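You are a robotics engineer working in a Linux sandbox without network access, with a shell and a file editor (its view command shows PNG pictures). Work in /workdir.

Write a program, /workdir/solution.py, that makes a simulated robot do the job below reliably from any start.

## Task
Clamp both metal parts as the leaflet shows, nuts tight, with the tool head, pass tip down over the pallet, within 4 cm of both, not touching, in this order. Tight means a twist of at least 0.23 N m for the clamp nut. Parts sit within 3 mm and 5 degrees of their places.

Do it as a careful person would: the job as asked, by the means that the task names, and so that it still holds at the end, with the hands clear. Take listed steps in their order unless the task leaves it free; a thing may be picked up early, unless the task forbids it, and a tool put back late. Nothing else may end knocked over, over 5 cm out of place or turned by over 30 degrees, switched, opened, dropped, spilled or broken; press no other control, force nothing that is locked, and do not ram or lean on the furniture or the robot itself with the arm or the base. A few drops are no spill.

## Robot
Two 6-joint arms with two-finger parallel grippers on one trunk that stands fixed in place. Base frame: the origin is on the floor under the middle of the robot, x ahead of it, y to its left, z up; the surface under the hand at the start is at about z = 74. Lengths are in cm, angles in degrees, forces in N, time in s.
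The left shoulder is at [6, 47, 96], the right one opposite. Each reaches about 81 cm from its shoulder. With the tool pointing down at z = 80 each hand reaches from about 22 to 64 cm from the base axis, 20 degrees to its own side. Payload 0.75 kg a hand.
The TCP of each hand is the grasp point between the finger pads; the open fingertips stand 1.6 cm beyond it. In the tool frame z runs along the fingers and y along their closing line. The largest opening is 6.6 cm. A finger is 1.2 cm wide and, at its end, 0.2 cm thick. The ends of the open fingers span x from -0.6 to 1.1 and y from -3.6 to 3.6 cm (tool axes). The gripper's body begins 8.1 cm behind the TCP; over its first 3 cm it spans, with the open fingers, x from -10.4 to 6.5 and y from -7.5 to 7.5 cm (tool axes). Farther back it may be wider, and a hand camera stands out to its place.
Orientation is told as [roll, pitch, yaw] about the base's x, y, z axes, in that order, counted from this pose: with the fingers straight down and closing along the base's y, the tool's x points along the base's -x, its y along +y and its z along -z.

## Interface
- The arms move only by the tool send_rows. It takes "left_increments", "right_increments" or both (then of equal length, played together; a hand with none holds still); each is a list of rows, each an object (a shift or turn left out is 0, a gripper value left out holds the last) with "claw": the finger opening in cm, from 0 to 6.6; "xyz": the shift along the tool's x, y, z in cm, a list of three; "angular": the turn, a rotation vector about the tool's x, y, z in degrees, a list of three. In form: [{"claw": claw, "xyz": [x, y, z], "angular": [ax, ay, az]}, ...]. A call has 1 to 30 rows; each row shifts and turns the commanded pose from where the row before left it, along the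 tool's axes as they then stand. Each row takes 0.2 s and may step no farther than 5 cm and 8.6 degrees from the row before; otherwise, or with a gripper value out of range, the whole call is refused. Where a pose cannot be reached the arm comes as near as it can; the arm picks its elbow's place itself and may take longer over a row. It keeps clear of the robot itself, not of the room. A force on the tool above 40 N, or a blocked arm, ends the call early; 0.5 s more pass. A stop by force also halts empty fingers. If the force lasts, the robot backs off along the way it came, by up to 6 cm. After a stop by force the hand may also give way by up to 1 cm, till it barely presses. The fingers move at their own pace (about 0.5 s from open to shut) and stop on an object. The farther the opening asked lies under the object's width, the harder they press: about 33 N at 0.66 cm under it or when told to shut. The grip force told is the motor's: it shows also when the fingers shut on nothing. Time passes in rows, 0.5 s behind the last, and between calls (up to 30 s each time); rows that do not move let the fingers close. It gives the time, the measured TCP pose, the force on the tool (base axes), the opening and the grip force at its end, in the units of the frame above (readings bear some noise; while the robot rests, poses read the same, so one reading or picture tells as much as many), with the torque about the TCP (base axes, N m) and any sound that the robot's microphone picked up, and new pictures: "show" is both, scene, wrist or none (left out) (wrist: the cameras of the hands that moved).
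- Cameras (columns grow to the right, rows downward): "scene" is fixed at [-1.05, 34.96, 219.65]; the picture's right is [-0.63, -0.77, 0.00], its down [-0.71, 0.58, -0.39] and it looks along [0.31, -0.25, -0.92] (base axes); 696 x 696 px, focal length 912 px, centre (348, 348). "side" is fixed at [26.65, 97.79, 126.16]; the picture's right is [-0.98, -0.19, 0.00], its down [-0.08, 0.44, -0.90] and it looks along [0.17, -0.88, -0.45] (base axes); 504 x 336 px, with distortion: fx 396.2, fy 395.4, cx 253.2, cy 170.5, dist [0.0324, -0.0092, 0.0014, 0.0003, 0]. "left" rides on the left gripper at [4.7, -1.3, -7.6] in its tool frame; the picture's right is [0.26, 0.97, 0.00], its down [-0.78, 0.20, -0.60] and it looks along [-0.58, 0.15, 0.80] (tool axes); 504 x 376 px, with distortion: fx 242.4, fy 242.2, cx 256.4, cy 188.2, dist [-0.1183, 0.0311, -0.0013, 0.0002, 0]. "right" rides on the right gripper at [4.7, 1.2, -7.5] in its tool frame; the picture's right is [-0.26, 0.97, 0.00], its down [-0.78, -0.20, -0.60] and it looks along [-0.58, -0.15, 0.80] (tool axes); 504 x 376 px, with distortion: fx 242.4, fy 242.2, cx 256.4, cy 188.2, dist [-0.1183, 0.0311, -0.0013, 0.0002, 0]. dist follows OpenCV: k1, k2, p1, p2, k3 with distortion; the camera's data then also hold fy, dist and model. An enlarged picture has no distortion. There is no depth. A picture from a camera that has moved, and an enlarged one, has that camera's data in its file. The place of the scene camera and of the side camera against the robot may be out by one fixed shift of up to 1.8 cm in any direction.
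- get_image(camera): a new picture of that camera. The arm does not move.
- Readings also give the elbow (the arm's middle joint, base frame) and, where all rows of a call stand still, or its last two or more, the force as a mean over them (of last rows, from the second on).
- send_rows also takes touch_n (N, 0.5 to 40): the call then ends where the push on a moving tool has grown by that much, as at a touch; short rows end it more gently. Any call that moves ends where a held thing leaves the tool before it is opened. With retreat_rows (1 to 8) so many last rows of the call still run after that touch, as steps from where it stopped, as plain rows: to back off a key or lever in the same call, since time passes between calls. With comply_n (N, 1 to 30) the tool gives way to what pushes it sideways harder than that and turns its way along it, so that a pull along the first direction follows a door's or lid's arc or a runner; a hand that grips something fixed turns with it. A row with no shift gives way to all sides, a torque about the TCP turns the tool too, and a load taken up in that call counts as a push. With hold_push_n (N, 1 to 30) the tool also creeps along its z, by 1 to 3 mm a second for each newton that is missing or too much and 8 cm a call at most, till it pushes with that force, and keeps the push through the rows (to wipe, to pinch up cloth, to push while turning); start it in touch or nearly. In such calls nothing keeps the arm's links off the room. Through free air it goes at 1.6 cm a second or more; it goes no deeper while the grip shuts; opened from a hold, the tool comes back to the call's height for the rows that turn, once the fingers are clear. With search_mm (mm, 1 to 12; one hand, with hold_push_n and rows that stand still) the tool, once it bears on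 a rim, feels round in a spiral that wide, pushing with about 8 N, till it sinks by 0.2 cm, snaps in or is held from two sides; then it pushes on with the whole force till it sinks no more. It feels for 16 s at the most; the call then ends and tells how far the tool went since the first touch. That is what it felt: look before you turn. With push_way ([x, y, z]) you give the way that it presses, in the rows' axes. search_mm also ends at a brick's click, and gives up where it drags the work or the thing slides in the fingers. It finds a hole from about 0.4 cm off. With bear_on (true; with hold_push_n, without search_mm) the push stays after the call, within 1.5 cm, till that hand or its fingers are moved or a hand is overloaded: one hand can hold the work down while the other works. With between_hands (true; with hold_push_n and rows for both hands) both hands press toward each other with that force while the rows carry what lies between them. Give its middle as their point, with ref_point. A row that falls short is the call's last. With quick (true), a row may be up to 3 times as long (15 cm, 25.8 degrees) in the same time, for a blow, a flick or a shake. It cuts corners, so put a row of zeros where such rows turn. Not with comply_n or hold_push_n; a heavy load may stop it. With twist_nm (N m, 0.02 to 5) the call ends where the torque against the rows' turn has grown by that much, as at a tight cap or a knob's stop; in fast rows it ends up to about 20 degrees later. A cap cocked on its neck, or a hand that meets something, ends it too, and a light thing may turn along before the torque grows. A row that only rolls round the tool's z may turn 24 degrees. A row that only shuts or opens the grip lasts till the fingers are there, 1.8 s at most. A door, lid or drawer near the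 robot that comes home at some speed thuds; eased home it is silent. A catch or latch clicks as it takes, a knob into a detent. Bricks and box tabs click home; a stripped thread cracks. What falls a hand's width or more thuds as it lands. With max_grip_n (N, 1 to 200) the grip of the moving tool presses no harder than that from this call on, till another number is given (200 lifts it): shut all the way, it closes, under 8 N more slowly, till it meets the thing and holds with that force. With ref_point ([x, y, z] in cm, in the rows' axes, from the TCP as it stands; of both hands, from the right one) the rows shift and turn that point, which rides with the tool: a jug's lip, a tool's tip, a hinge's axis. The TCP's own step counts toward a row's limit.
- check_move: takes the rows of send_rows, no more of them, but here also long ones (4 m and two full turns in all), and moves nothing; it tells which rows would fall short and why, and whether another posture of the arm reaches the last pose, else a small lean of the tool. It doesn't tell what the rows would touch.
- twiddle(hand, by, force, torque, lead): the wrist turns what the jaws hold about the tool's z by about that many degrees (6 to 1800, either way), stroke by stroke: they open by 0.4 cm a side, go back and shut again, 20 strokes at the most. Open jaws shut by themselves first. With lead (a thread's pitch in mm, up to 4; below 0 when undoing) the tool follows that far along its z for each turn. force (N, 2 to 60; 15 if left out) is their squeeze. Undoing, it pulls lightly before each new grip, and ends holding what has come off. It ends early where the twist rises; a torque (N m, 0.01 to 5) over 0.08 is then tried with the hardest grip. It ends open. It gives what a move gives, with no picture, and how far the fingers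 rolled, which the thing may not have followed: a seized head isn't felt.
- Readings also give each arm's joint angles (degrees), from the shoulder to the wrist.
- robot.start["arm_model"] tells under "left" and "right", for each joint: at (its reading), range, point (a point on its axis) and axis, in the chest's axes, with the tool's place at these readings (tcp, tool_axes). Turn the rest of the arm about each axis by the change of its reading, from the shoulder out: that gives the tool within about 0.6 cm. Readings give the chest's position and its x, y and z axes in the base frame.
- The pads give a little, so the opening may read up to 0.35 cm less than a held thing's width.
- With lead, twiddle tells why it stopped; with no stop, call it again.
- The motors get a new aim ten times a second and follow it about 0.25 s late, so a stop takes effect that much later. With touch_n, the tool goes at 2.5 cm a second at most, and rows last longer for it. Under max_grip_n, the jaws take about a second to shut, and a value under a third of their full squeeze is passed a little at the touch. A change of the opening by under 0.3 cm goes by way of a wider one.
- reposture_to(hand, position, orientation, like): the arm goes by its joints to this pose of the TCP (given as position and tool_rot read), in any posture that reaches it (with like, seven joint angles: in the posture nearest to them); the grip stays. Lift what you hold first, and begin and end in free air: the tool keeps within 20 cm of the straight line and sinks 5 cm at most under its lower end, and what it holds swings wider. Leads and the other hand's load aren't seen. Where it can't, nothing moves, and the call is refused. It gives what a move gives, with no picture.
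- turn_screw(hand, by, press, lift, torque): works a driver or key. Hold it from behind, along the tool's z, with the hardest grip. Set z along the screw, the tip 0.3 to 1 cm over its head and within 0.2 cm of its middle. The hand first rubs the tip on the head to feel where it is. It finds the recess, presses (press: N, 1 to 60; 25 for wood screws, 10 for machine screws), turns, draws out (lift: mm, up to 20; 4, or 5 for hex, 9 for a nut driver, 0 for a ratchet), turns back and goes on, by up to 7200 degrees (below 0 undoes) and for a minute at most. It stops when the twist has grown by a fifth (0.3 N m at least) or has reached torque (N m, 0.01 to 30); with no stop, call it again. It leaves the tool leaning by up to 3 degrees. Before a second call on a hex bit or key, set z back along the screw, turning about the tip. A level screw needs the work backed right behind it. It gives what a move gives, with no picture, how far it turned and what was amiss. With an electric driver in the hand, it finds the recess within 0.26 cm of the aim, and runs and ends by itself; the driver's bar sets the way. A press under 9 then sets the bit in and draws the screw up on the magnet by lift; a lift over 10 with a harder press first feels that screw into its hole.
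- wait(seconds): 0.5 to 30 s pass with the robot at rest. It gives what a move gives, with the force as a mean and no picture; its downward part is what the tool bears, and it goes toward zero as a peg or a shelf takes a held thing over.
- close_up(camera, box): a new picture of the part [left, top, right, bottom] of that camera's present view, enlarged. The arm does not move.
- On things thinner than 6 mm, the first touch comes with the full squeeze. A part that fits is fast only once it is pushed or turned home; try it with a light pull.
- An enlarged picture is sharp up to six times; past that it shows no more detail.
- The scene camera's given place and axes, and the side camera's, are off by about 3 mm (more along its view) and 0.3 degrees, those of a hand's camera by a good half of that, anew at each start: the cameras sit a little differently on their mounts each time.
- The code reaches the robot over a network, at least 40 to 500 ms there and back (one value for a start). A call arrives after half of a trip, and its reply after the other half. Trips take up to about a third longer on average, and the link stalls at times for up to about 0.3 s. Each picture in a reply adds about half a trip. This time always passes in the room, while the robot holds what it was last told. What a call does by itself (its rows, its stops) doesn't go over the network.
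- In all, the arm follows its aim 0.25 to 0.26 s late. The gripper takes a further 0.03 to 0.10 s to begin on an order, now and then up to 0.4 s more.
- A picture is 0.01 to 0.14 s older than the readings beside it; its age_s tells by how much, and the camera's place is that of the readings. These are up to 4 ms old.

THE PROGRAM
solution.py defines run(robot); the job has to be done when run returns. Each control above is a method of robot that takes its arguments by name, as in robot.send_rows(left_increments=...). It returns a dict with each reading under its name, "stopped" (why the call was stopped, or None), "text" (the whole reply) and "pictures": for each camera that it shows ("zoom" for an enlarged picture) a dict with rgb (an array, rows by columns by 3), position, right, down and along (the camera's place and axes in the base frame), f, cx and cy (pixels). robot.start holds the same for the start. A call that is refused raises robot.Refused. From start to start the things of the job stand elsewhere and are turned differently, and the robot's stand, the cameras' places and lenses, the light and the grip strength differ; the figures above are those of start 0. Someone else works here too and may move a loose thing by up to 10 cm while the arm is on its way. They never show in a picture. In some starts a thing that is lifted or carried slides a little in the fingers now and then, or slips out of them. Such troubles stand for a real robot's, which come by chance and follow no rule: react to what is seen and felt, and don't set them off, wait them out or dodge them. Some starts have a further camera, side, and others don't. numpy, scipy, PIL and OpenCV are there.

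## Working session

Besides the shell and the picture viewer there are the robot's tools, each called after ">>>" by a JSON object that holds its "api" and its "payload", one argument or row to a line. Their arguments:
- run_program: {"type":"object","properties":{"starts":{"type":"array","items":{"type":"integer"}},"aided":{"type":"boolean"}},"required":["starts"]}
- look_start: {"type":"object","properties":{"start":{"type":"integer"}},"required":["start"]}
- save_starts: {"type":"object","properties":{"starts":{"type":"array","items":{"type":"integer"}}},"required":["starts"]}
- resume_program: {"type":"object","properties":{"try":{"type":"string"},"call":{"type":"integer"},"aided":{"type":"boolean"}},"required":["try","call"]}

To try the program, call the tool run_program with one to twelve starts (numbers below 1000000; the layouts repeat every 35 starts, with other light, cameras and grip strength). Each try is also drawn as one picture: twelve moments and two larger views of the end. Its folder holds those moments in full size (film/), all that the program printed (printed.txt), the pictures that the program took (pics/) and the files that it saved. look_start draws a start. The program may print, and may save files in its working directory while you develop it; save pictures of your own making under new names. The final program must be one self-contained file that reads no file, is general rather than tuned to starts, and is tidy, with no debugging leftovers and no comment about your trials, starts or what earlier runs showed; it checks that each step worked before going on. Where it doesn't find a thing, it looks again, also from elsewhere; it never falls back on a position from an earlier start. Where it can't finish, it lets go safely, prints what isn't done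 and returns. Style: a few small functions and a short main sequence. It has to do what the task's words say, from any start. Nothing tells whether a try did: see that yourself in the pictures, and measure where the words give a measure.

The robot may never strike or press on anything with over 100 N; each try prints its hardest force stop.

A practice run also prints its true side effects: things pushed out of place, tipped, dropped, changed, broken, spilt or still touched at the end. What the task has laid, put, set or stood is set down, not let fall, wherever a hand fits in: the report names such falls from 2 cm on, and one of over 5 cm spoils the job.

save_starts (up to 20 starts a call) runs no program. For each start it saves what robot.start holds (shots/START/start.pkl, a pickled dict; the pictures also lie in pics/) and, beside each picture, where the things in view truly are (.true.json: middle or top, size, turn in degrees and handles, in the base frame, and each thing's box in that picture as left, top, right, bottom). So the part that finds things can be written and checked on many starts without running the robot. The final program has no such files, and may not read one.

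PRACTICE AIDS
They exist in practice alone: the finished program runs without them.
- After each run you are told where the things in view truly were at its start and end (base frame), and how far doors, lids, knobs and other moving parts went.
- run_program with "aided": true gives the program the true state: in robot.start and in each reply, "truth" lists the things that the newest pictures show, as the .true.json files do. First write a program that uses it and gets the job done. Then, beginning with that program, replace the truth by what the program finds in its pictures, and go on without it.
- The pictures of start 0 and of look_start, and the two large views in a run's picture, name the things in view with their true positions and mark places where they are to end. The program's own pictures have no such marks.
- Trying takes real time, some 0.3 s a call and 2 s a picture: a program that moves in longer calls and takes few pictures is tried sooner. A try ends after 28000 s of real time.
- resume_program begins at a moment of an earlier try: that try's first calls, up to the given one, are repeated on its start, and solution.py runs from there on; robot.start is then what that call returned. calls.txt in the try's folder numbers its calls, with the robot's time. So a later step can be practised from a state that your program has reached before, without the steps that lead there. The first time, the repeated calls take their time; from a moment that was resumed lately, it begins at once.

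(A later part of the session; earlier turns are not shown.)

```bash
cd /workdir; cat src/f_bench.py src/i_plan.py
```

```text
# ---------------------------------------------------------------- the bench and moving over it

GRID = stack(np.arange(15, 100, 0.5)[:, None], np.arange(-80, 80, 0.5)[None], TABLE + BOARD / 2)


def on_grid(chart, points):
    """The values that a chart of GRID has at these points."""
    cells = np.clip(np.rint(2 * (points - GRID[0, 0])[..., :2]), 0, np.array(chart.shape) - 1).astype(int)
    return chart[cells[..., 0], cells[..., 1]]


class Relief:
    """The height of what stands on the table: finely for the fingers, and with more room for the rest."""
    CORNER, STEP, CELLS = np.array([10.0, -85.0]), 0.25, np.array([380, 680])

    def __init__(self, placed):
        self.height = np.full(self.CELLS, TABLE, np.float32)
        for shape, place in placed:
            for corners, planes in zip(shape.corners, shape.solids):
                self.add(apply(place, corners), planes @ inverse(place))
        self.fine, self.wide = (cv2.dilate(self.height, cv2.getStructuringElement(cv2.MORPH_ELLIPSE, (n, n)))
                                for n in (3, 11))
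        self.sure = cv2.erode(self.height, np.ones((5, 5)))

    def add(self, corners, planes):
        low, high = self.cell(corners.min(0)), self.cell(corners.max(0)) + 1
        xs, ys = (self.CORNER[k] + self.STEP * np.arange(low[k], high[k]) for k in (0, 1))
        rest = stack(xs[:, None], ys[None], 1) @ planes[:, [0, 1, 3]].T - 0.08
        ups = planes[:, 2]
        top = np.min(-rest[..., ups > 0.05] / ups[ups > 0.05], -1, initial=corners[:, 2].max())
        inside = (rest + top[..., None] * ups < 0.01).all(-1)
        patch = self.height[low[0]:high[0], low[1]:high[1]]
        patch[inside] = np.maximum(patch, top)[inside]

    def cell(self, points):
        return np.clip(np.rint((points[..., :2] - self.CORNER) / self.STEP).astype(int), 0, self.CELLS - 1)

    def level(self, point):
        """The height of the table or the board under a point."""
        return min(self.height[tuple(self.cell(point))], TABLE + BOARD)

    def over(self, points, layer):
        cells = self.cell(points)
        return points[..., 2] - layer[cells[..., 0], cells[..., 1]]

    def settling(self, points):
        """How far these points have to rise so that they neither float nor lie in the ground."""
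        ground = np.minimum([self.sure, self.wide], TABLE + DECK)
        return np.clip(0, *(-self.over(points, layer).min() for layer in ground))

    def clearance(self, tools, width):
        """How far the hand stands over what is under it."""
        return np.minimum(self.over(apply(tools, finger_points(width)), self.fine).min(-1),
                          self.over(apply(tools, body_points(width)), self.wide).min(-1) - 0.7)


def round_section(width, back, count):
    corners = finger_section(width, back)
    return np.linspace(corners, np.roll(corners, 1, axis=1), count, endpoint=False).reshape(-1, 3)


def finger_points(width):
    return np.vstack([round_section(width, back, 2 + (back > 2)) for back in (0, 0.5, 1.1, 1.8, 2.6, 3.5)])


def body_points(width):
    blocks = [(np.linspace(-2, 3.5, 3), np.linspace(-7.5, 7.5, 8), (-8.1,)), ((5, 6.5), (-3, -1, 1, 3), (-7.2, -10)),
              (np.linspace(-11, -4, 4), np.linspace(-4, 4, 5), (-10.2,)), ((-11, 4), (-4, 0, 4), (-14.2, -19))]
    return np.vstack([round_section(width, back, 2) for back in (5, 7)]
                     + [list(itertools.product(*block)) for block in blocks])


class Bench:
    """All that is known: the arms, the pallet's pose, the fixtures as shapes with poses, and the things.

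    floor is the fixtures' relief; table and bare chart the table's top and where that was seen bare; misses
    are the tool's poses in which a grasp failed.
    """

    def __init__(self, arms):
        self.arms, self.pallet, self.floor = arms, None, None
        self.fixtures, self.things, self.misses = [], [], []
        self.table, self.bare = np.zeros(GRID.shape[:2], np.uint8), np.zeros(GRID.shape[:2], bool)

    def loose(self, kind=None):
        return [thing for thing in self.things if kind in (None, thing.kind) and thing.place is not None and not thing.fitted]

    def placed(self, *without):
        return self.fixtures + [(thing.kind.shape, thing.place) for thing in self.things
                                if thing not in without and thing.place is not None]

    def blockers(self, margin, *without):
        return [(shape, place, margin) for shape, place in self.placed(*without) if shape is not PLATE]

    def relief(self, *without):
        return Relief(self.placed(*without))

    def move_pallet(self, place):
        """Take in that the pallet, with all that is fitted to it, stands about there."""
        place = pose((*spot(place)[:2], TABLE)) @ turn(z=heading(axis(place, 0)))
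        for thing in self.things:
            if thing.fitted:
                thing.place = place @ inverse(self.pallet) @ thing.place
        self.fixtures = [(PALLET, place)] + self.fixtures[1:]
        self.pallet, self.floor = place, Relief(self.fixtures)


def frame(centre, radius):
    """Points that frame a ball in a picture."""
    return centre + radius * np.vstack([np.eye(3), -np.eye(3)])


def stance(arm, point, lean=0.0, twist=0.0):
    """The tool at a point, pointing down but for its lean away from the shoulder."""
    point = np.asarray(point, float)
    return pose(point) @ turn(z=heading(point - arm.shoulder)) @ turn(y=180 - lean) @ turn(z=twist)


def strain(arm, tools, laden=False):
    """How awkward these poses are for the arm: nothing in the middle of its ranges, infinite out of them."""
    reads = arm.misreading.reading(tools, 1)
    joints = arm.joints(reads)
    room = np.minimum(joints - LIMITS[:, 0], LIMITS[:, 1] - joints) / (10, 12, 10, 40, 22, 40)
    spare = SPAN - 1.5 * laden - length(apply(reads, (0, 0, -WRIST)) - arm.shoulder)
    rear = apply(tools, [(0, 0, -WRIST), (-10, 0, -12), (6, 0, -9), (0, -7, -9), (0, 7, -9)])[..., 0].min(-1)
    room = np.concatenate([room, stack(spare / 4.5, (rear - TRUNK) / 3)], -1)
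    cramp = np.maximum(1 - room, 0)
    return np.where(room.min(-1) > 0, np.sum(cramp ** 2 + 7 * cramp ** 6, -1), np.inf)


def line(start, end, step):
    count = int(max(distance(start, end) / step, turn_between(start, end) / (2.2 * step))) + 1
    return blend(start, end, np.arange(1, count + 1) / count)


def raised(tool, height):
    return shift(z=max(0.0, height - tool[2, 3])) @ tool


def way_to(arm, goal, relief, load, width):
    """Readings on the way up, across and down to a goal, no higher than it takes to pass over all there is."""
    start, end = arm.read, arm.misreading.reading(goal)
    lowest = TABLE + 6.5 * (length((spot(end) - spot(start))[:2]) > 6)
    for height in np.arange(min(start[2, 3], end[2, 3]), 118, 1.0):
        first, last = raised(start, height), raised(end, height)
        probe = arm.misreading.true(arm.swing(first, last, 1.5))
        points = apply(probe, np.vstack([finger_points(width), body_points(width), load]))
        if relief.over(points, relief.wide).min() > 1.2 and points[..., 2].min() > lowest:
            up = [*line(start, first, 3), first] if distance(start, first) > 0.1 else []
            down = [last, *line(last, end, 2.5)] if distance(last, end) > 0.1 else []
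            return up, [*arm.swing(first, last), *down]
    raise Failed('there is no free way for the hand')


def travel(arm, goal, relief, load=np.zeros((0, 3)), claw=None):
    """Go to the goal over all that stands on the way, with a load's points in the hand or the fingers set anew."""
    width = arm.width
    for _ in range(3):
        up, onward = way_to(arm, goal, relief, load, max(width, claw or 0))
        if up and claw is not None and abs(claw - arm.width) > 0.2:
            stopped = arm.follow(up) or arm.follow(onward, claw)
        else:
            stopped = arm.follow(up + onward, claw)
        if len(load) and abs(arm.width - width) > 0.45:
            raise Failed('the load slipped out')
        if not stopped:
            return
        easier = stance(arm, arm.shoulder + 45 * unit((spot(arm.read) - arm.shoulder) * (2, 1, 0)))
        arm.follow(line(arm.read, pose(3 * UP + 2 * unit(spot(easier) - spot(arm.read))) @ arm.read, 1.0))
    raise Failed(f'the {arm.side} arm is stopped on its way')


def glide(arm, goal, step=0.6, claw=None):
    """Go straight to a goal close by."""
    if arm.follow(line(arm.read, arm.misreading.reading(goal), step), claw):
        rise(arm, 2.5)
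        raise Failed(f'the {arm.side} hand is stopped')


def rise(arm, way, claw=None):
    """Draw the hand off upwards."""
    goal = backed_off(arm.read, way)
    for _ in range(3):
        if not arm.follow(line(arm.read, goal, 1.0), claw):
            return


def backed_off(tool, way):
    """The tool moved up by this way, square to the line that the fingers close on."""
    across = axis(tool, 1)
    return pose(way * unit(UP - across * across[2])) @ tool


def settle(arm, goal, point):
    """Come down to a goal in small steps, or till the hand touches. Tells how far a point of the tool is then off."""
    glide(arm, backed_off(goal, 0.7))
    for gap in (0.25, 0, 0):
        arm.nudge(backed_off(goal, gap), apply(arm.tool, point))
        miss, touches = apply(arm.tool, point) - apply(goal, point), arm.push() > 0.55
        if touches:
            arm.relax()
        if touches or length(miss[:2]) < 0.07 and miss[2] < 0.12:
            break
    note('settled', miss, turn_of(arm.tool @ inverse(goal)), 'TOUCH' if touches else '')
    return length(miss)


def park(bench, arm):
    goal = stance(arm, (28, 52 * arm.sign, 100))
    if distance(arm.tool, goal) > 5:
        travel(arm, goal, bench.relief())


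def take_turn(bench, arm):
    """Get the other arm out of this one's way."""
    for other in bench.arms:
        if other is not arm and other.tool[1, 3] * other.sign < 42:
            park(bench, other)


def viewpoint(arm, point, reach, relief, twist=None, lean=None):
    """A pose from which the camera sees the point past the fingers, from this far and as steeply as it can."""
    leans, twists = (grid.ravel() for grid in np.meshgrid(np.arange(-25, 56, 5.0), np.arange(-135, 136, 15.0)))
    ray = arm.mount[:3, :3] @ unit([0, -0.45, 1])
    tools = stance(arm, point, leans, twists) @ pose(-spot(arm.mount) - reach * ray)
    cost = angle(tools[:, :3, :3] @ ray, -UP) / 20 if lean is None else np.abs(leans - lean) / 10
    cost += np.abs(twists - 15 * arm.sign) / 150 if twist is None else np.abs(twists - twist) / 20
    room = relief.over(apply(tools, np.vstack([finger_points(OPEN), body_points(OPEN)])), relief.wide).min(-1)
    cost += strain(arm, tools) + np.where(room > 2, 0, np.inf)
    return tools[cost.argmin()] if np.isfinite(cost.min()) else None


# ---------------------------------------------------------------- choosing hands, grasps and stops on the way

MOVE_COST = 3.0


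def tool_costs(arm, tools, widths, relief, headroom=4.0, most_lean=63, most_slope=100):
    """How bad each of these poses is for taking or leaving a thing, with a straight rise above it."""
    costs = np.full(len(tools), np.inf)
    lean, slant = angle(axis(tools, 2), -UP), np.abs(90 - angle(axis(tools, 1), UP))
    span = length(apply(tools, (0, 0, -WRIST)) - arm.shoulder)
    sight = angle(tools[:, :3, :3] @ unit(PINCH - spot(arm.mount)), -UP)
    chosen = np.flatnonzero((lean < most_lean) & (slant < 36) & (sight < most_slope) & (span < SPAN + 2))
    if not len(chosen):
        return costs
    costs[chosen] = np.maximum(*(strain(arm, shift(z=z) @ tools[chosen], widths[chosen] > HEAVY) for z in (0, headroom)))
    costs += (lean / 32) ** 2 + (slant / 14) ** 2 + (np.maximum(sight - 35, 0) / 40) ** 2
    for width in np.unique(widths):
        chosen = np.flatnonzero(np.isfinite(costs) & (widths == width))
        tight, wide = (relief.clearance(tools[chosen], min(width + more, OPEN)) for more in (0.6, 1.8))
        room = relief.over(apply(tools[chosen], body_points(width)), relief.wide).min(-1)
        costs[chosen] += np.select([(tight < -0.6) | (room < 0.4), tight < 0], [np.inf, 4 - 40 * tight]) + 1.5 * (wide < 0)
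        costs[chosen] += np.clip(2.2 - room, 0, 2) ** 2 + np.abs(arm.joints(tools[chosen])[:, 5]) / 600
    return costs


@dataclass
class Goal:
    """The poses that a thing is to be brought to in one grasp, with the free way up from them, and how far the
    fingers and the camera may point away from straight down there."""
    places: list
    headroom: float = 4.0
    most_lean: float = 63
    most_slope: float = 100


def leaving_costs(bench, kind, goal, relief):
    """For each arm and grasp: the least cost of holding the thing at the goal."""
    widths = np.repeat(kind.widths, len(kind.symmetries))
    costs = [np.max([tool_costs(arm, (place @ kind.symmetries @ kind.grasps[:, None]).reshape(-1, 4, 4), widths,
                                relief, goal.headroom, goal.most_lean, goal.most_slope) for place in goal.places], 0) for arm in bench.arms]
    return np.reshape(costs, (-1, len(kind.symmetries))).min(1)


def taking_costs(bench, thing, relief):
    """For each arm and grasp: the least cost of taking the thing where it lies, and the tool's pose for that."""
    kind = thing.kind
    tools = thing.place @ kind.symmetries @ kind.grasps[:, None, None] @ SLANTED[:, None]
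    tools = tools.reshape(len(kind.grasps), -1, 4, 4)
    widths = np.repeat(kind.widths, tools.shape[1])
    costs = np.repeat(kind.costs, len(kind.symmetries), 1)
    for missed in bench.misses:
        if length(spot(missed) - thing.middle) < kind.radius + 3:
            costs += 3 * np.exp(-(turn_between(missed, tools) / 30) ** 2 - (distance(missed, tools) / 2) ** 2)
    costs = np.vstack([costs + tool_costs(arm, tools.reshape(-1, 4, 4), widths, relief).reshape(costs.shape)
                       for arm in bench.arms])
    return costs.min(1), tools[np.arange(len(costs)) % len(tools), costs.argmin(1)]


def free_spots(bench, relief, radius, middle=(38, 0), count=10):
    """Roomy spots on the table or on a board, first those near the middle."""
    cells = np.stack(np.meshgrid(*map(np.arange, relief.CELLS), indexing='ij'), -1)
    points = np.dstack([relief.CORNER + relief.STEP * cells, relief.height])
    bare = on_grid(cv2.morphologyEx(bench.bare.astype(np.uint8), cv2.MORPH_CLOSE, np.ones((7, 7))) & bench.table, points)
    flats = (bare & (np.abs(relief.height - level) < 0.2) for level in (TABLE, TABLE + BOARD))
    room = sum(cv2.distanceTransform(flat, cv2.DIST_L2, 5) for flat in flats)[::2, ::2].ravel() * relief.STEP
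    points = points[::2, ::2].reshape(-1, 3)
    worth = np.minimum(room - radius, 3) - length((points[:, :2] - middle) * (0.12, 0.2))
    worth[(room < radius + 0.8) | (points[:, 0] > 64) | (np.abs(points[:, 1]) > 60)] = -np.inf
    spots = []
    while len(spots) < count and np.isfinite(worth.max()):
        spots.append(points[worth.argmax()])
        worth[length(points - spots[-1]) < 3.5 + len(spots)] = -np.inf
    return spots


def stopovers(bench, kind, relief, lying, *where):
    """Poses in which the thing can be put down to be taken up anew."""
    return [pose(point) @ turn(z=yaw) @ rest for point in free_spots(bench, relief, min(kind.radius, 5), *where)
            for rest in kind.rests[:2 if lying else 1] for yaw in kind.yaws(rest)[::2]
            if relief.over(apply(pose(point) @ turn(z=yaw) @ rest, kind.points), relief.wide).min() > -0.1]


@dataclass
class Move:
    """One carry: the arm, the tool's pose for taking, the width it grips, and the stopover (None for the goal)."""
    cost: float
    arm: Arm
    tool: np.ndarray
    width: float
    stopover: np.ndarray


def plan_move(bench, thing, goal):
    """The first carry of the cheapest series that brings the thing to the goal."""
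    kind, relief = thing.kind, bench.relief(thing)
    thing.place = shift(z=bench.floor.settling(apply(thing.place, kind.points))) @ thing.place
    taking, tools = taking_costs(bench, thing, relief)
    onward = leaving_costs(bench, kind, goal, relief)
    targets = [None] * len(onward)
    if (taking + onward).min() > MOVE_COST + taking.min() + onward.min():
        upright = (thing.place @ kind.symmetries)[:, 2, 2].max() > 0.8
        poses = stopovers(bench, kind, relief, not upright)
        costs = np.reshape([leaving_costs(bench, kind, Goal([place]), relief) for place in poses], (-1, len(onward)))
        for _ in range(3 if poses else 0):
            via = costs + (costs + np.tile(kind.costs[:, 0], 2) + onward).min(1)[:, None] + MOVE_COST
            targets = [poses[k] if better else old
                       for k, better, old in zip(via.argmin(0), via.min(0) < onward, targets)]
            onward = np.minimum(onward, via.min(0))
    best = np.argmin(taking + onward)
    return Move((taking + onward)[best], bench.arms[best // len(kind.grasps)], tools[best],
                kind.widths[best % len(kind.grasps)], targets[best])


def seat_goal(bench, seat):
    return Goal([bench.pallet @ seat.place], seat.entry + 3, 47)


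def pass_goal(bench):
    return Goal([bench.pallet @ place for place in PASS], 3, 85, 68)
```

```bash
cd /workdir; cat src/k_handle.py
```

```text
# ---------------------------------------------------------------- taking and leaving things

def look_at(bench, arm, thing, margin):
    """A picture of a thing, which knows what else stands in it."""
    return arm.look(frame(thing.middle, max(thing.kind.radius, 2.5) + margin), bench.blockers(-0.2, thing))


def fit_thing(thing, view, off, tilt):
    """Fit a thing that may be this far from its pose, and tilted by so much."""
    found = fit_roughly_known(thing.kind.shape, thing.place, view, [off, off, 0.3, tilt, tilt, 8],
                              off * view.f / length(thing.middle - view.eye), WIDE_REACHES)
    note('thing', thing.kind.name, found.support, found.count, spot(found.place) - spot(thing.place), turn_of(found.place @ inverse(thing.place)), view=view, items=[(thing.kind.shape, found.place)])
    return found


def recognise(bench, arm, thing):
    """Make sure from close by that the thing is there and rests as it was taken to, and correct its pose."""
    view = look_at(bench, arm, thing, 1.6)
    found = fit_thing(thing, view, 1.6, 4)
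    if found.support < 0.62 and thing.kind is not TOOL:
        rival = identify(bench, view, np.array([*thing.middle[:2], bench.floor.level(thing.middle)]))
        mine = likeness(view, unexplained(bench, view), thing.kind, found)
        note('rival', mine, *((rival.kind.name, rival.likeness, rival.middle - thing.middle, rival.place[2, 2]) if rival else ()))
        if rival and rival.likeness > mine + 0.12 and overlap(rival, thing):
            bench.things[bench.things.index(thing)] = rival
            return False
    if found.support < 0.33:
        raise Failed(f'the {thing.kind.name} is not where it was')
    before, thing.place = thing.place, found.place
    return length(thing.middle - apply(before, thing.kind.middle)) < 1.2 and turn_between(before, thing.place) < 12


def holds(arm, thing):
    return thing.grip is not None and abs(arm.width - thing.width) < 0.45


def sight_held(bench, arm, thing):
    """Look at the thing in the hand, and correct its pose there if it has clearly slid or swung."""
    if not holds(arm, thing):
        raise Failed(f'the {thing.kind.name} slipped out')
    shape, grip = thing.kind.shape, thing.grip
    middle = apply(arm.tool @ grip, thing.kind.middle)
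    view = arm.look(frame(middle, max(thing.kind.radius, 2.5) + 0.5), [(PALLET, bench.pallet, -0.1)]).within(arm.tool)
    stayed = fit(shape, grip, [view], [0.1, 0.04, 0.1, 0.3, 0.5, 0.3], PINCH)
    slides = shift(*np.mgrid[-0.9:1:0.15, :1, -0.9:1:0.15].reshape(3, -1))
    starts = [best_move(shape, about(PINCH, stack(0, 0, 0, 0, tilt, 0)) @ grip, view, slides) for tilt in range(-36, 37, 6)]
    starts = [grip] + [place for _, place in sorted(starts, key=lambda start: -start[0])[:4]]

    def merit(found):
        change = 0.003 * turn_between(found.place, grip) + 0.08 * length(apply(found.place @ inverse(grip), PINCH) - PINCH)
        return found.support * min(1, found.count / max(stayed.count, 1)) ** 0.5 - change - 0.04 * (found is not stayed)

    found = max([stayed] + [fit(shape, start, [view], [0.3, 0.08, 0.25, 1, 6, 1], PINCH, WIDE_REACHES) for start in starts],
                key=merit)
    note('held', thing.kind.name, found.support, stayed.support, found.count, apply(found.place @ inverse(grip), PINCH) - PINCH, turn_of(found.place @ inverse(grip)), '' if found is stayed else 'LOOSE', view=view, items=[(shape, found.place)])
    if found.support > 0.35:
        thing.grip = found.place


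def squared(kind, grip):
    """The pose in the hand after the closing fingers have turned the thing square and centred it."""
    if kind.round:
        now = axis(grip, 2)
        wanted = unit(now * (1, 0, 1))
    else:
        now = axis(grip, 1)
        wanted = np.array([0, np.sign(now[1]), 0])
    grip = about(PINCH, np.r_[0, 0, 0, np.degrees(np.cross(now, wanted))]) @ grip
    return shift(y=-grip[1, 3]) @ grip


def opening_for(relief, tool, width):
    """The opening with the most room round a thing that keeps the fingers off its neighbours."""
    openings = np.minimum(width + np.array([1.8, 1.4, 1.0, 0.6]), OPEN)
    room = np.array([relief.clearance(tool, opening) for opening in openings])
    return openings[np.argmax(room >= min(0, room.max() - 0.1))]


def moved_along(tool, motion):
    """The tool's pose with its pinch moved along with a thing, and turned with it about the upright only."""
    pinch = apply(tool, PINCH)
    return about(pinch, np.r_[apply(motion, pinch) - pinch, 0, 0, turn_of(motion)[2]]) @ tool


def pick(bench, thing, move):
    """Take the thing up and learn how it lies in the hand. False if it turns out to need another plan."""
    arm, planned = move.arm, inverse(thing.place)
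    opening = opening_for(bench.relief(thing), move.tool, move.width)
    take_turn(bench, arm)
    travel(arm, backed_off(move.tool, 5.5), bench.relief(), claw=OPEN)
    if not recognise(bench, arm, thing):
        return False
    glide(arm, backed_off(moved_along(move.tool, thing.place @ planned), 2.5), claw=opening)
    found = fit_thing(thing, look_at(bench, arm, thing, 0.5), 0.5, 2)
    if found.support < 0.3:
        raise Failed(f'the {thing.kind.name} is not where it was')
    thing.place = found.place
    if settle(arm, moved_along(move.tool, thing.place @ planned), PINCH) > 0.45:
        raise Failed(f'the hand does not get at the {thing.kind.name}')
    grip = squared(thing.kind, inverse(arm.tool) @ thing.place)
    arm.grip(0)
    note('gripped', arm.width, move.width, arm.reply[arm.side + '_finger_force'])
    if not move.width - 0.55 < arm.width < move.width + 0.35:
        arm.grip(opening)
        raise Failed(f'the fingers missed the {thing.kind.name}')
    thing.source, thing.place, thing.grip, thing.width = thing.place, None, grip, arm.width
    glide(arm, shift(z=3.6) @ arm.tool)
    sight_held(bench, arm, thing)
    return True


def holding_costs(bench, arm, thing, goal, relief):
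    """The cost of holding the thing at the goal as it lies in the hand, for each of its symmetries."""
    tools = np.array(goal.places)[:, None] @ thing.kind.symmetries @ inverse(thing.grip)
    return np.max([tool_costs(arm, shift(z=0.2) @ row, np.full(len(row), thing.width), relief, goal.headroom,
                              goal.most_lean + 12, goal.most_slope + 12) for row in tools], 0)


def carry_over(bench, arm, thing, goal, height):
    """Carry the held thing to this height over the goal, turned in the way that suits the arm best."""
    for _ in range(3):
        costs = holding_costs(bench, arm, thing, goal, bench.relief())
        if not np.isfinite(costs.min()):
            raise Failed(f'the {thing.kind.name} lies badly in the hand')
        grip = thing.grip = thing.grip @ inverse(thing.kind.symmetries[costs.argmin()])
        travel(arm, shift(z=height) @ goal.places[0] @ inverse(grip), bench.relief(), apply(grip, thing.kind.points))
        sight_held(bench, arm, thing)
        if turn_between(grip, thing.grip) < 5:
            return


def hover(bench, arm, thing, place, gap):
    """Bring the held thing to this height over a pose close by, and see how it lies in the hand."""
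    tool = shift(z=0.2) @ place @ inverse(thing.grip)
    if not np.isfinite(tool_costs(arm, tool[None], np.array([thing.width]), bench.relief(), gap, 90)[0]):
        raise Failed(f'the {thing.kind.name} has slid too far in the hand')
    glide(arm, shift(z=gap) @ place @ inverse(thing.grip))
    sight_held(bench, arm, thing)


def lower(arm, thing, place, entry, floor, offsets=()):
    """Ease the held thing down to a pose, kept over its middle, till it bears lightly on something.

    entry is the height at which it meets its hole or pin, and floor the one that it goes no lower than. Where it
    is held up, it feels for the way on at the offsets.
    """
    offset, offsets, waits = np.zeros(2), list(offsets), 0
    for _ in range(60):
        point = spot(arm.tool @ thing.grip)
        *miss, height = point - spot(place)
        note('  low', point - spot(place), arm.push())
        if arm.push() > 0.8:
            if height < 0.35 or not offsets:
                return
            offset, step = offsets.pop(0), 0
        elif (0.05 < height - entry < 0.45 or height < floor + 0.25) and length(miss - offset) > 0.06 and waits < 3:
            step, waits = 0, waits + 1
        elif height < floor:
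            return
        else:
            step, waits = np.clip(min(abs(height - entry), height - floor) - 0.2, 0.2, 0.45), max(waits - 2, 0)
        if arm.nudge(shift(*offset, height - step) @ place @ inverse(thing.grip), point):
            return


def let_go(bench, arm, thing, place):
    """Ease the pressure, open the fingers and draw them off."""
    thing.place, thing.grip = place, None
    if arm.push() > 0.4:
        arm.relax()
    arm.grip(opening_for(bench.relief(thing), arm.tool, arm.width + 0.2))
    rise(arm, 4)


def put_down(bench, arm, thing, place):
    carry_over(bench, arm, thing, Goal([place]), 3)
    hover(bench, arm, thing, place, 1)
    lower(arm, thing, place, -2, -0.7)
    reached = arm.tool @ thing.grip
    note('down', spot(reached) - spot(place), turn_of(reached @ inverse(place)))
    let_go(bench, arm, thing, shift(z=place[2, 3] - reached[2, 3]) @ reached)
    recognise(bench, arm, thing)
    return True


def set_aside(bench, arm, thing, *liked):
    """Put the held thing down: in one of the liked poses if the arm can do that, or else on a free spot."""
    relief, liked = bench.relief(), [*liked, thing.source]
    places = liked + [place for middle in (spot(arm.tool)[:2], (36, 22 * arm.sign))
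                      for place in stopovers(bench, thing.kind, relief, True, middle, 5)]
    costs = np.array([holding_costs(bench, arm, thing, Goal([place]), relief).min() + 4 * (abs(place[2, 2]) < 0.8)
                      for place in places])
    costs[:len(liked)] -= 3 * np.arange(len(liked), 0, -1)
    for k in np.argsort(costs)[:3]:
        try:
            return put_down(bench, arm, thing, places[k])
        except Failed as trouble:
            note('TROUBLE aside', trouble)
            if not holds(arm, thing):
                raise
    unload(bench, arm, thing)
    raise Failed(f'the {thing.kind.name} could not be set down as it should rest')


def unload(bench, arm, thing):
    """Feel down to a free spot with the held thing as it hangs, and let go of it there."""
    points = apply(thing.grip, thing.kind.points)
    point = free_spots(bench, bench.relief(), 2, (36, 22 * arm.sign), 1)[0]
    travel(arm, stance(arm, point + (points[:, 2].max() + 3) * UP), bench.relief(), points)
    place = shift(z=-3) @ arm.tool @ thing.grip
    lower(arm, thing, place, -4, -3)
    let_go(bench, arm, thing, place)


# ---------------------------------------------------------------- fitting things to the pallet

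FEELING = 0.22 * np.array([(-1, 0), (-0.5, 0.87), (0.5, 0.87), (1, 0), (0.5, -0.87), (-0.5, -0.87), (-1, 0), (0, 0)])


def line_up(bench, arm, thing, place, gap):
    """Bring the held thing to this height over a pose in the pallet's frame, and see where both truly are."""
    hover(bench, arm, thing, bench.pallet @ place, gap)
    near = frame(spot(bench.pallet @ place), 5.5 + thing.kind.radius)
    if not (sight_pallet(bench, arm, thing, near) or sight_pallet(bench, arm, thing)):
        note('UNSEEN')
    note('lined', spot(arm.tool @ thing.grip) - spot(bench.pallet @ place), turn_of(arm.tool @ thing.grip @ inverse(bench.pallet @ place)))


def sight_seated(bench, arm, thing, seat):
    """Fit the thing in or just over its seat."""
    sight_pallet(bench, arm, points=frame(thing.middle, 9)) or sight_pallet(bench, arm)
    thing.place = bench.pallet @ seat.place
    view = look_at(bench, arm, thing, 1.0)
    return max((fit_thing(Thing(thing.kind, shift(z=z) @ thing.place), view, 0.4, 2) for z in (0, seat.entry / 2, seat.entry)),
               key=lambda found: found.support - 0.05 * distance(found.place, thing.place))


def is_seated(bench, arm, thing, seat):
    """Whether the thing shows in its seat, from here or else from two other sides."""
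    for twist in (60, -60, None):
        found = sight_seated(bench, arm, thing, seat)
        off = inverse(thing.place) @ found.place
        turned = length(turn_of(off)[:2] if thing.kind.round else turn_of(off))
        note('SEATED', thing.kind.name, found.support, apply(off, thing.kind.middle) - thing.kind.middle, turn_of(off))
        if found.support > 0.33 and length(apply(off, thing.kind.middle) - thing.kind.middle) < 0.5 and turned < 6:
            return True
        if twist is not None:
            go_and_view(bench, arm, thing.middle, 18, twist)
    if found.support < 0.45:
        raise Failed(f'the {thing.kind.name} is not in its place')
    thing.place = found.place
    return False


def fit_in(bench, arm, thing, seat):
    """Set the held thing into its seat. A strap is not pressed down, as it would slide along its slot."""
    slotted = thing.kind in (LONG, SHORT)
    for _ in range(4):
        carry_over(bench, arm, thing, seat_goal(bench, seat), seat.entry + 3)
        sight_pallet(bench, arm, thing)
        for gap in (1.6, 0.8):
            line_up(bench, arm, thing, seat.place, seat.entry + gap)
        place, outward = bench.pallet @ seat.place, turn(z=heading(spot(arm.tool) - arm.shoulder))[:2, :2]
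        lower(arm, thing, place, seat.entry, 0.25 if slotted else -0.9, FEELING @ outward.T)
        sight_held(bench, arm, thing)
        tool, height = arm.tool, (arm.tool @ thing.grip)[2, 3] - place[2, 3]
        note('LOWERED', thing.kind.name, spot(arm.tool @ thing.grip) - spot(place), turn_of(arm.tool @ thing.grip @ inverse(place)), arm.reply[arm.side + '_wrist_force'])
        if height < 0.55:
            let_go(bench, arm, thing, place)
            thing.fitted = is_seated(bench, arm, thing, seat)
            if thing.fitted and slotted:
                centre_strap(bench, arm, thing, seat, shift(z=-height) @ tool)
            return thing.fitted
        note('MISSED')
        glide(arm, shift(z=seat.entry + 2 - height) @ tool)
    raise Failed(f'the {thing.kind.name} does not go in')


def centre_strap(bench, arm, strap, seat, tool):
    """Take a strap anew with the tool in this pose, and shift it till the stud is in the middle of its slot."""
    for _ in range(4):
        found = sight_seated(bench, arm, strap, seat)
        off = spot(inverse(strap.place) @ found.place)[0]
        note('CENTRE', off)
        if abs(off) < 0.18:
            return
        travel(arm, backed_off(tool, 3), bench.relief(), claw=opening_for(bench.relief(strap), tool, strap.width))
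        if settle(arm, tool, PINCH) < 0.45:
            arm.grip(0)
            goal = pose(-off * axis(strap.place, 0)) @ arm.tool
            for _ in range(4):
                arm.nudge(goal, apply(arm.tool, PINCH))
                if length((apply(arm.tool, PINCH) - apply(goal, PINCH))[:2]) < 0.06:
                    break
        let_go(bench, arm, strap, strap.place)
    print(f'A {strap.kind.name} may lie off the middle of its slot.')


# ---------------------------------------------------------------- tightening and the tool's pass

NUT_HEAD = np.array([0.0, 0.0, 2.0])
NUT_OPENING, STROKE, LEAD = 4.4, 280, 0.125
SNUG, TIGHT = 0.16, 0.3


def turning_pose(bench, nut):
    """The arm, and its tool's pose, whose twist axis runs through a nut's head most nearly upright."""
    leans = np.arange(0, 45, 1.5)
    choices = []
    for arm in bench.arms:
        tools = stance(arm, apply(nut.place, NUT_HEAD), leans) @ shift(z=0.4 + 0.7 * np.tan(np.radians(leans)) - 1.6)
        costs = np.maximum(strain(arm, tools), strain(arm, shift(z=3) @ tools)) + leans / 3
        choices.append((costs.min(), arm, tools[costs.argmin()]))
    return min(choices, key=lambda choice: choice[0])[1:]


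def take_nut(arm, nut, grasp, twist):
    """Take hold of a nut with the last joint at this angle. A hand that has crept off is first set over it anew."""
    head = apply(inverse(grasp), NUT_HEAD)
    if length(apply(arm.tool, head) - apply(nut.place, NUT_HEAD)) > 0.6:
        arm.roll(0, claw=NUT_OPENING)
        glide(arm, shift(z=1.6) @ nut.place @ grasp)
        if settle(arm, nut.place @ grasp, head) > 0.55:
            raise Failed('the hand does not get at a clamp nut')
        arm.relax()
    arm.roll(twist, claw=NUT_OPENING)
    arm.grip(0)
    if not 2.3 < arm.width < 3.3:
        raise Failed('the fingers missed a clamp nut')


def turn_nut(arm, nut, twist, step, **options):
    """Turn the held nut till the last joint is at this angle. True if the call's own limit of torque ended that."""
    before = arm.joints(arm.read)[5]
    stopped = arm.roll(twist, step, **options)
    turned = arm.joints(arm.read)[5] - before
    nut.place = raised(shift(z=-LEAD * turned / 360) @ nut.place, TABLE + THREAD_END)
    note('stroke', turned, arm.twisting(), arm.width, spot(arm.tool), nut.place[2, 3], arm.reply[arm.side + '_wrist_force'], stopped and stopped[30:70])
    if stopped and 'torque' not in stopped:
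        raise Failed('the hand is stopped at a clamp nut')
    return bool(stopped)


def run_down(arm, nut, grasp):
    """Turn a nut in long strokes till it is snug, and then bit by bit till it has twice held against a tight twist."""
    for _ in range(16):
        take_nut(arm, nut, grasp, -STROKE / 2)
        if turn_nut(arm, nut, STROKE / 2, 11, twist_nm=SNUG):
            take_nut(arm, nut, grasp, -20)
            held = 0
            for twist in range(-14, 47, 6):
                turn_nut(arm, nut, twist, 2)
                held = held + 1 if arm.twisting() > TIGHT else 0
                if held == 2:
                    return True
    return False


def sight_nut(bench, arm, nut):
    """See how far down its stud a nut is."""
    sight_pallet(bench, arm, points=frame(nut.middle, 9)) or sight_pallet(bench, arm)
    down = shift(z=TABLE + THREAD_END - nut.place[2, 3]) @ nut.place
    view = look_at(bench, arm, nut, 0.8)
    found = max((fit(NUT.shape, shift(z=z) @ down, [view], [0.07, 0.07, 0.3, 0.3, 0.3, 1]) for z in (0, 0.25, 0.5, 0.75)),
                key=lambda found: found.support)
    note('NUT', found.support, spot(found.place) - spot(down), view=view, items=[(NUT.shape, found.place)])
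    if found.support > 0.3:
        nut.place = shift(z=np.clip(found.place[2, 3] - down[2, 3], 0, THREAD_START - THREAD_END)) @ down


def tighten(bench, nut):
    """Turn a nut down till it both feels tight and shows at the end of its way."""
    for _ in range(4):
        arm, tool = turning_pose(bench, nut)
        note('turning', arm.side, angle(axis(tool, 2), -UP), arm.joints(arm.misreading.reading(tool)), spot(tool))
        grasp, tight = inverse(nut.place) @ tool, False
        take_turn(bench, arm)
        try:
            travel(arm, shift(z=3) @ tool, bench.relief(), claw=NUT_OPENING)
            sight_pallet(bench, arm)
            glide(arm, shift(z=1.6) @ nut.place @ grasp)
            sight_pallet(bench, arm, points=frame(nut.middle, 8))
            tight = run_down(arm, nut, grasp)
        except Failed as trouble:
            note('TROUBLE', trouble)
        arm.roll(0, claw=NUT_OPENING)
        rise(arm, 4, OPEN)
        sight_nut(bench, arm, nut)
        if tight and nut.place[2, 3] < TABLE + THREAD_END + 0.3:
            return
    raise Failed('a clamp nut does not come tight')


def pass_over(bench, arm, tool):
    """Pass the held tool head, tip down, just over both metal parts, a little higher over the nut between them."""
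    carry_over(bench, arm, tool, pass_goal(bench), 4)
    sight_pallet(bench, arm, tool)
    for place in PASS:
        for gap in (2.5, 1.0):
            line_up(bench, arm, tool, place, gap)
        lower(arm, tool, bench.pallet @ place, -2, 0.2)
        sight_held(bench, arm, tool)
        tip = inverse(bench.pallet) @ arm.tool @ tool.grip
        note('TIP', spot(tip) - spot(place), angle(axis(tip, 2), UP))
        if distance(tip, place) > 0.8 or angle(axis(tip, 2), UP) > 10:
            raise Failed('the tool head did not get over a part')
        hover(bench, arm, tool, bench.pallet @ place, 2.5)
    return True
```

```bash
cd /workdir; cat src/m_job.py src/h_kinds.py exp/main.py; cat stops.py
```

```text
# ---------------------------------------------------------------- the job

def lacking(bench, kind):
    return sum(thing.kind is kind for thing in bench.things) < STOCK[kind]


def search_near(bench, kind, point):
    """Look round a point for a thing that has gone from there."""
    for x, y, twist in ((0, 0, None), (0, 11, None), (0, -11, None), (10, 0, 60), (-10, 0, -60)):
        if lacking(bench, kind):
            scan_about(bench, point + (x, y, 0), twist)
    for x in sorted((-14, -5, 5, 14), key=lambda x: length(apply(bench.pallet, (x, 0, 0)) - point)):
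        if lacking(bench, kind) and length((apply(bench.pallet, (x, 0, 0)) - point)[:2]) < 25:
            scan_deck(bench, kind, x)


def choose(bench, kind, goal):
    """The thing of this kind that is easiest to bring to the goal, with its first move."""
    for offset, twist in ((0, None), (7, -50), (-5, 70)):
        if not bench.loose(kind):
            survey(bench, offset, twist)
    wanted = STOCK[kind] - sum(thing.kind is kind and thing.fitted for thing in bench.things)
    things = sorted(bench.loose(kind), key=lambda thing: -thing.likeness)[:wanted]
    if not things:
        raise Failed(f'no {kind.name} is to be found')
    return min(((thing, plan_move(bench, thing, goal)) for thing in things), key=lambda choice: choice[1].cost)


def recover(bench, arm, thing, *liked):
    """Put the thing down if it is still held, or else find it anew."""
    if holds(arm, thing):
        try:
            return set_aside(bench, arm, thing, *liked)
        except Failed:
            if holds(arm, thing):
                raise
    last = spot(arm.tool) if thing.place is None else thing.middle
    bench.things = [other for other in bench.things if other is not thing]
    search_near(bench, thing.kind, last)


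def deliver(bench, kind, goal, finish):
    """Bring a thing of this kind to the goal, by stopovers where one grasp won't do, and finish with it there."""
    for _ in range(14):
        thing, move = choose(bench, kind, goal)
        note('PLAN', thing.kind.name, thing.middle, thing.likeness, move.cost, move.arm.side, angle(axis(move.tool, 2), -UP), None if move.stopover is None else spot(move.stopover))
        try:
            if not np.isfinite(move.cost):
                raise Failed(f'no hand gets at the {kind.name}')
            if pick(bench, thing, move):
                if move.stopover is not None:
                    put_down(bench, move.arm, thing, move.stopover)
                elif finish(bench, move.arm, thing):
                    return move.arm, thing
        except Failed as trouble:
            note('TROUBLE', trouble)
            if thing.fitted:
                return move.arm, thing
            bench.misses.append(move.tool)
            recover(bench, move.arm, thing)
    raise Failed(f'the {kind.name} could not be brought to its place')


def fill(bench, seat):
    _, thing = deliver(bench, seat.kind, seat_goal(bench, seat), functools.partial(fit_in, seat=seat))
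    if seat.kind is NUT:
        tighten(bench, thing)


def pass_tool(bench):
    home = choose(bench, TOOL, pass_goal(bench))[0].place
    recover(bench, *deliver(bench, TOOL, pass_goal(bench), pass_over), home)
    lies = choose(bench, TOOL, Goal([home]))[0].place
    note('HOME', spot(lies) - spot(home), angle(axis(lies, 2), axis(home, 2)))
    if distance(lies, home) > 3 or angle(axis(lies, 2), axis(home, 2)) > 18:
        deliver(bench, TOOL, Goal([home]), functools.partial(put_down, place=home))


def take_stock(bench):
    learn_bench(bench)
    survey(bench)
    if any(lacking(bench, kind) for kind in STOCK):
        survey(bench, 7, -50)
    note('STOCK', *(f'{t.kind.name}{t.middle.round(1)}/{angle(axis(t.place, 2), UP):.0f}/{t.likeness:.2f}' for t in bench.things))


def withdraw(bench):
    for arm in sorted(bench.arms, key=lambda arm: arm.tool[1, 3] * arm.sign):
        park(bench, arm)


# ---------------------------------------------------------------- the loose things and how to hold them

SPINS = turn(z=np.arange(0, 360, 15))
HALF_TURNS = turn(z=np.array([0, 180]))
PINCH = np.array([0.3, 0.0, 1.2])
SLANTS = np.array([0, -8, 8, -16, 16, -24, 24])
SLANTED = about(PINCH, stack(0, 0, 0, SLANTS, 0, 0))


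class Kind:
    """A kind of loose thing: its shape, the turns that leave it the same, how it can rest and be held.

    A hold is a point between the fingers, the width there, and how far the fingertips reach past the point;
    the best come first. Each gives a grasp for each lean. A grasp may begin aslant, as the fingers square it.
    """

    def __init__(self, name, shape, symmetries, rests, holds, leans):
        self.name, self.shape, self.symmetries = name, shape, symmetries
        self.round = len(symmetries) >= len(SPINS)
        self.points = np.vstack([shape.points, shape.extent()])[::3]
        low, high = shape.extent().min(0), shape.extent().max(0)
        self.middle, self.radius = (low + high) / 2, length(shape.extent() - (low + high) / 2).max()
        self.core = self.middle + 0.6 * (self.points - self.middle)
        self.rests = [self.resting(turn(y=tilt)) for tilt in rests]
        self.lies = np.array([turn(z=yaw) @ rest for rest in self.rests for yaw in self.yaws(rest)])
        grasps = [(pose(point) @ turn(y=180 + lean) @ turn(z=flip) @ shift(-PINCH[0], 0, bite - 1.6), width, rank ** 0.7)
                  for rank, (point, width, bite) in enumerate(holds) for lean in leans
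                  for flip in ((0,) if len(symmetries) > 1 else (0, 180))]
        grasps = [grasp for grasp in grasps if all(self.fits(grasp[0] @ shift(x), grasp[1] + 0.15) for x in (-0.1, 0.1))]
        self.grasps, self.widths, ranks = (np.array(part) for part in zip(*grasps))
        fitting = [[self.fits(grasp @ slanted, width + 1) for slanted in SLANTED] for grasp, width, _ in grasps]
        self.costs = np.where(fitting, ranks[:, None] + (SLANTS / 10) ** 2, np.inf)

    def fits(self, grasp, opening):
        return self.shape.gap(apply(grasp, np.vstack([finger_points(opening), body_points(opening)]))).min() > 0

    def yaws(self, rest):
        """The headings, in steps, that make a difference to it as it rests like that."""
        if self.round and abs(rest[2, 2]) > 0.9:
            return [0]
        return range(0, 180 if len(self.symmetries) in (2, 2 * len(SPINS)) else 360, 15)

    def spread(self, place, off):
        """How far it may be from a pose at rest. Only long and lying things rest aslant."""
        return [off, off, 0.08, 0.4, 0.4, 8] if self.radius < 2.5 and abs(place[2, 2]) > 0.9 else [off, off, 0.15, 4, 4, 8]

    def resting(self, turned):
        """The pose, turned like that, with its foot on the level of the origin and its middle over that."""
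        middle = apply(turned, self.middle)
        return shift(-middle[0], -middle[1], -apply(turned, self.shape.extent())[:, 2].min()) @ turned


def strap_holds(*places):
    return [((x, 0, z), 2.4, bite) for z, bite in ((0.6, 0.25), (0.9, 0.15)) for x in places]


ANY_LEAN, UPRIGHT = np.arange(-180, 180, 7.5), np.arange(-52.5, 53, 7.5)
PIN = Kind('dowel pin', pin_shape(), np.vstack([SPINS, shift(z=2.6) @ turn(y=180) @ SPINS]), (0, 90),
           [((0, 0, 2.0), 1.2, 0.25)], np.arange(-90, 91, 7.5))
POST = Kind('heel post', post_shape(), SPINS, (0, 90, 180), [((0, 0, 1.9), 2.2, 0.3), ((0, 0, 0.25), 1.0, 0.2)], ANY_LEAN)
NUT = Kind('clamp nut', nut_shape(), SPINS, (0, 90, 180), [((0, 0, 2.0), 2.8, 0.5), ((0, 0, 0.3), 1.7, 0.3)], ANY_LEAN)
HUB = Kind('hub blank', hub_shape(), SPINS, (0,), [((0, 0, 2.6), 5.2, 0.5)], UPRIGHT)
INSERT = Kind('tread insert', insert_shape(), HALF_TURNS, (0,), [((x, 0, 1.3), 5.4, 0.5) for x in (0, -1, 1)], UPRIGHT)
LONG = Kind('long strap', strap_shape(4.1), np.eye(4)[None], (0,), strap_holds(-0.6, -2.6, 1.1), UPRIGHT)
SHORT = Kind('short strap', strap_shape(2.9), HALF_TURNS, (0,), strap_holds(0, -1.2, 1.2), UPRIGHT)
TOOL = Kind('tool head', tool_shape(), SPINS, (90,), [((0, 0, 8.95), 4.6, 0.8)], ANY_LEAN)
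PARTS = (PIN, POST, NUT, HUB, INSERT, LONG, SHORT)
STOCK = {PIN: 2, POST: 2, NUT: 3, HUB: 1, INSERT: 1, LONG: 2, SHORT: 1, TOOL: 1}


@dataclass(eq=False)
class Thing:
    """A thing of the job, and how well it was made out.

    While it is held it has no place but a grip, its pose in the hand, with the fingers' width and the pose that it
    was taken from.
    """
    kind: Kind
    place: np.ndarray
    likeness: float = 1.0
    fitted: bool = False
    grip: np.ndarray = None
    width: float = None
    source: np.ndarray = None

    @property
    def middle(self):
        return apply(self.place, self.kind.middle)


@dataclass(eq=False)
class Seat:
    """Where a thing belongs, in the pallet's frame, and how far above that it first meets its hole or pin."""
    kind: Kind
    place: np.ndarray
    entry: float


PASS = [shift(x, 0, DECK + PART_HEIGHT + 1.4) for x in (INSERT_MIDDLE, HUB_PIN)]


def seats():
    """The places on the pallet, in the leaflet's order."""
    strap = DECK + LEDGE
    return ([Seat(PIN, shift(x, 0, DECK - 1.4), 1.4) for x in PIN_HOLES]
            + [Seat(INSERT, shift(INSERT_MIDDLE, 0, DECK), 1.2), Seat(HUB, shift(HUB_PIN, 0, DECK), 1.2)]
            + [Seat(POST, shift(x, 0, DECK - 1.2), 1.2) for x in POST_HOLES]
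            + [Seat(kind, shift(x, 0, strap) @ turn(z=yaw), STUD_TOP - strap)
               for kind, x, yaw in zip((LONG, SHORT, LONG), STUDS, (0, 0, 180))]
            + [Seat(NUT, shift(x, 0, THREAD_START), STUD_TOP - THREAD_START) for x in STUDS])
def save(bench):
    robot=bench.arms[0].robot
    for a in bench.arms: a.robot=None
    kinds={k:i for i,k in enumerate(STOCK)};shapes=[PALLET,LEAFLET,PLATE,*BOARDS]
    b=copy.copy(bench);b.floor=None;b.fixtures=[(shapes.index(s),p) for s,p in bench.fixtures];b.things=[dict(t.__dict__,kind=kinds[t.kind]) for t in bench.things]
    b.arms=[copy.copy(a) for a in bench.arms]
    for a in b.arms: a.lens=dict(a.lens,rgb=np.zeros((376,504,0)));a.reply={k:v for k,v in a.reply.items() if k!='pictures'}
    os.makedirs('state',exist_ok=True);pickle.dump(b,open(f'state/{NOTES["calls"]:04d}.pkl','wb'))
    for a in bench.arms: a.robot=robot
    note('SAVED')
def restore(path,robot):
    b=pickle.load(open(path,'rb'));shapes=[PALLET,LEAFLET,PLATE,*BOARDS]
    b.fixtures=[(shapes[i],p) for i,p in b.fixtures];b.floor=Relief(b.fixtures);b.things=[Thing(**dict(t,kind=list(STOCK)[t['kind']])) for t in b.things]
    for a in b.arms: a.robot=robot
    return b
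@guarded
def run(robot):
    NOTES['keep']=True
    if os.environ.get('RESUME') or RESUME: bench=restore(os.environ.get('RESUME') or RESUME,robot)
    else:
        bench=Bench([Arm(robot,'left'),Arm(robot,'right')])
        if os.environ.get('QUICK'):
            first=locate_pallet(bench);learn_hand(bench,first);bench.move_pallet(first.misreading.drop_base_offset()@bench.pallet)
            learn_hand(bench,[a for a in bench.arms if a is not first][0]);robot.robot.tell(bench)
        else: take_stock(bench)
    try:
        for seat in seats()[sum(t.fitted for t in bench.things):]:
            save(bench);fill(bench,seat)
        save(bench);pass_tool(bench)
    except Failed as e: note('FAILED',e);print('FAILED',e)
    withdraw(bench)
RESUME=None
from dev import *; load()
import glob,os,re
np.set_printoptions(precision=1,suppress=True,linewidth=220,floatmode='fixed',sign=' ')
def moves(run):
    cs=calls(run);aim={};read={};last={}
    for s in ('left','right'): aim[s]=read[s]=read_pose(cs[0][2],s);last[s]=cs[0][2]
    for i,(name,kw,rep) in enumerate(cs):
        if name!='send_rows': continue
        s='left' if 'left_increments' in kw else 'right';sh=np.array([6.,47. if s=='left' else -47,96])
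        path=[aim[s]]
        for r in kw[s+'_increments']: path.append(path[-1]@pose(r.get('xyz',(0,0,0)))@turn(*r.get('angular',(0,0,0))))
        new=read_pose(rep,s);st=rep['stopped'] or ('reach' if 'out of reach' in rep['text'] else None)
        yield dict(i=i,s=s,J=posture(sh,np.array(path))[0],q0=posture(sh,read[s])[0],q=posture(sh,new)[0],st=st,rep=rep,before=last[s],kw=kw,path=np.array(path),new=new,sh=sh)
        aim[s]=new if st else path[-1];read[s]=new;last[s]=rep
if 'R' in os.environ:
  for run in sorted(glob.glob(os.environ['R'])):
    n=0
    for m in moves(run):
        if m['st'] and 'torque' not in m['st']:
            n+=1
            if n>int(os.environ.get('N',5)): continue
            k=re.search(r'row (\d+)',m['st']);k=int(k.group(1)) if k else 0;J=m['J'];s=m['s']
            print(run[14:],m['i'],s[0],f"w{m['rep'][s+'_grip_width']:.1f}",f'row{k}/{len(J)-1}','q',m['q'][1:3],'dJ',' '.join(f'{a:.1f},{b:.1f}' for a,b in np.diff(J,axis=0)[max(0,k-5):k,1:3]),'at',spot(m['new']),m['st'][30:60] if 'force' not in m['st'] else '')
```

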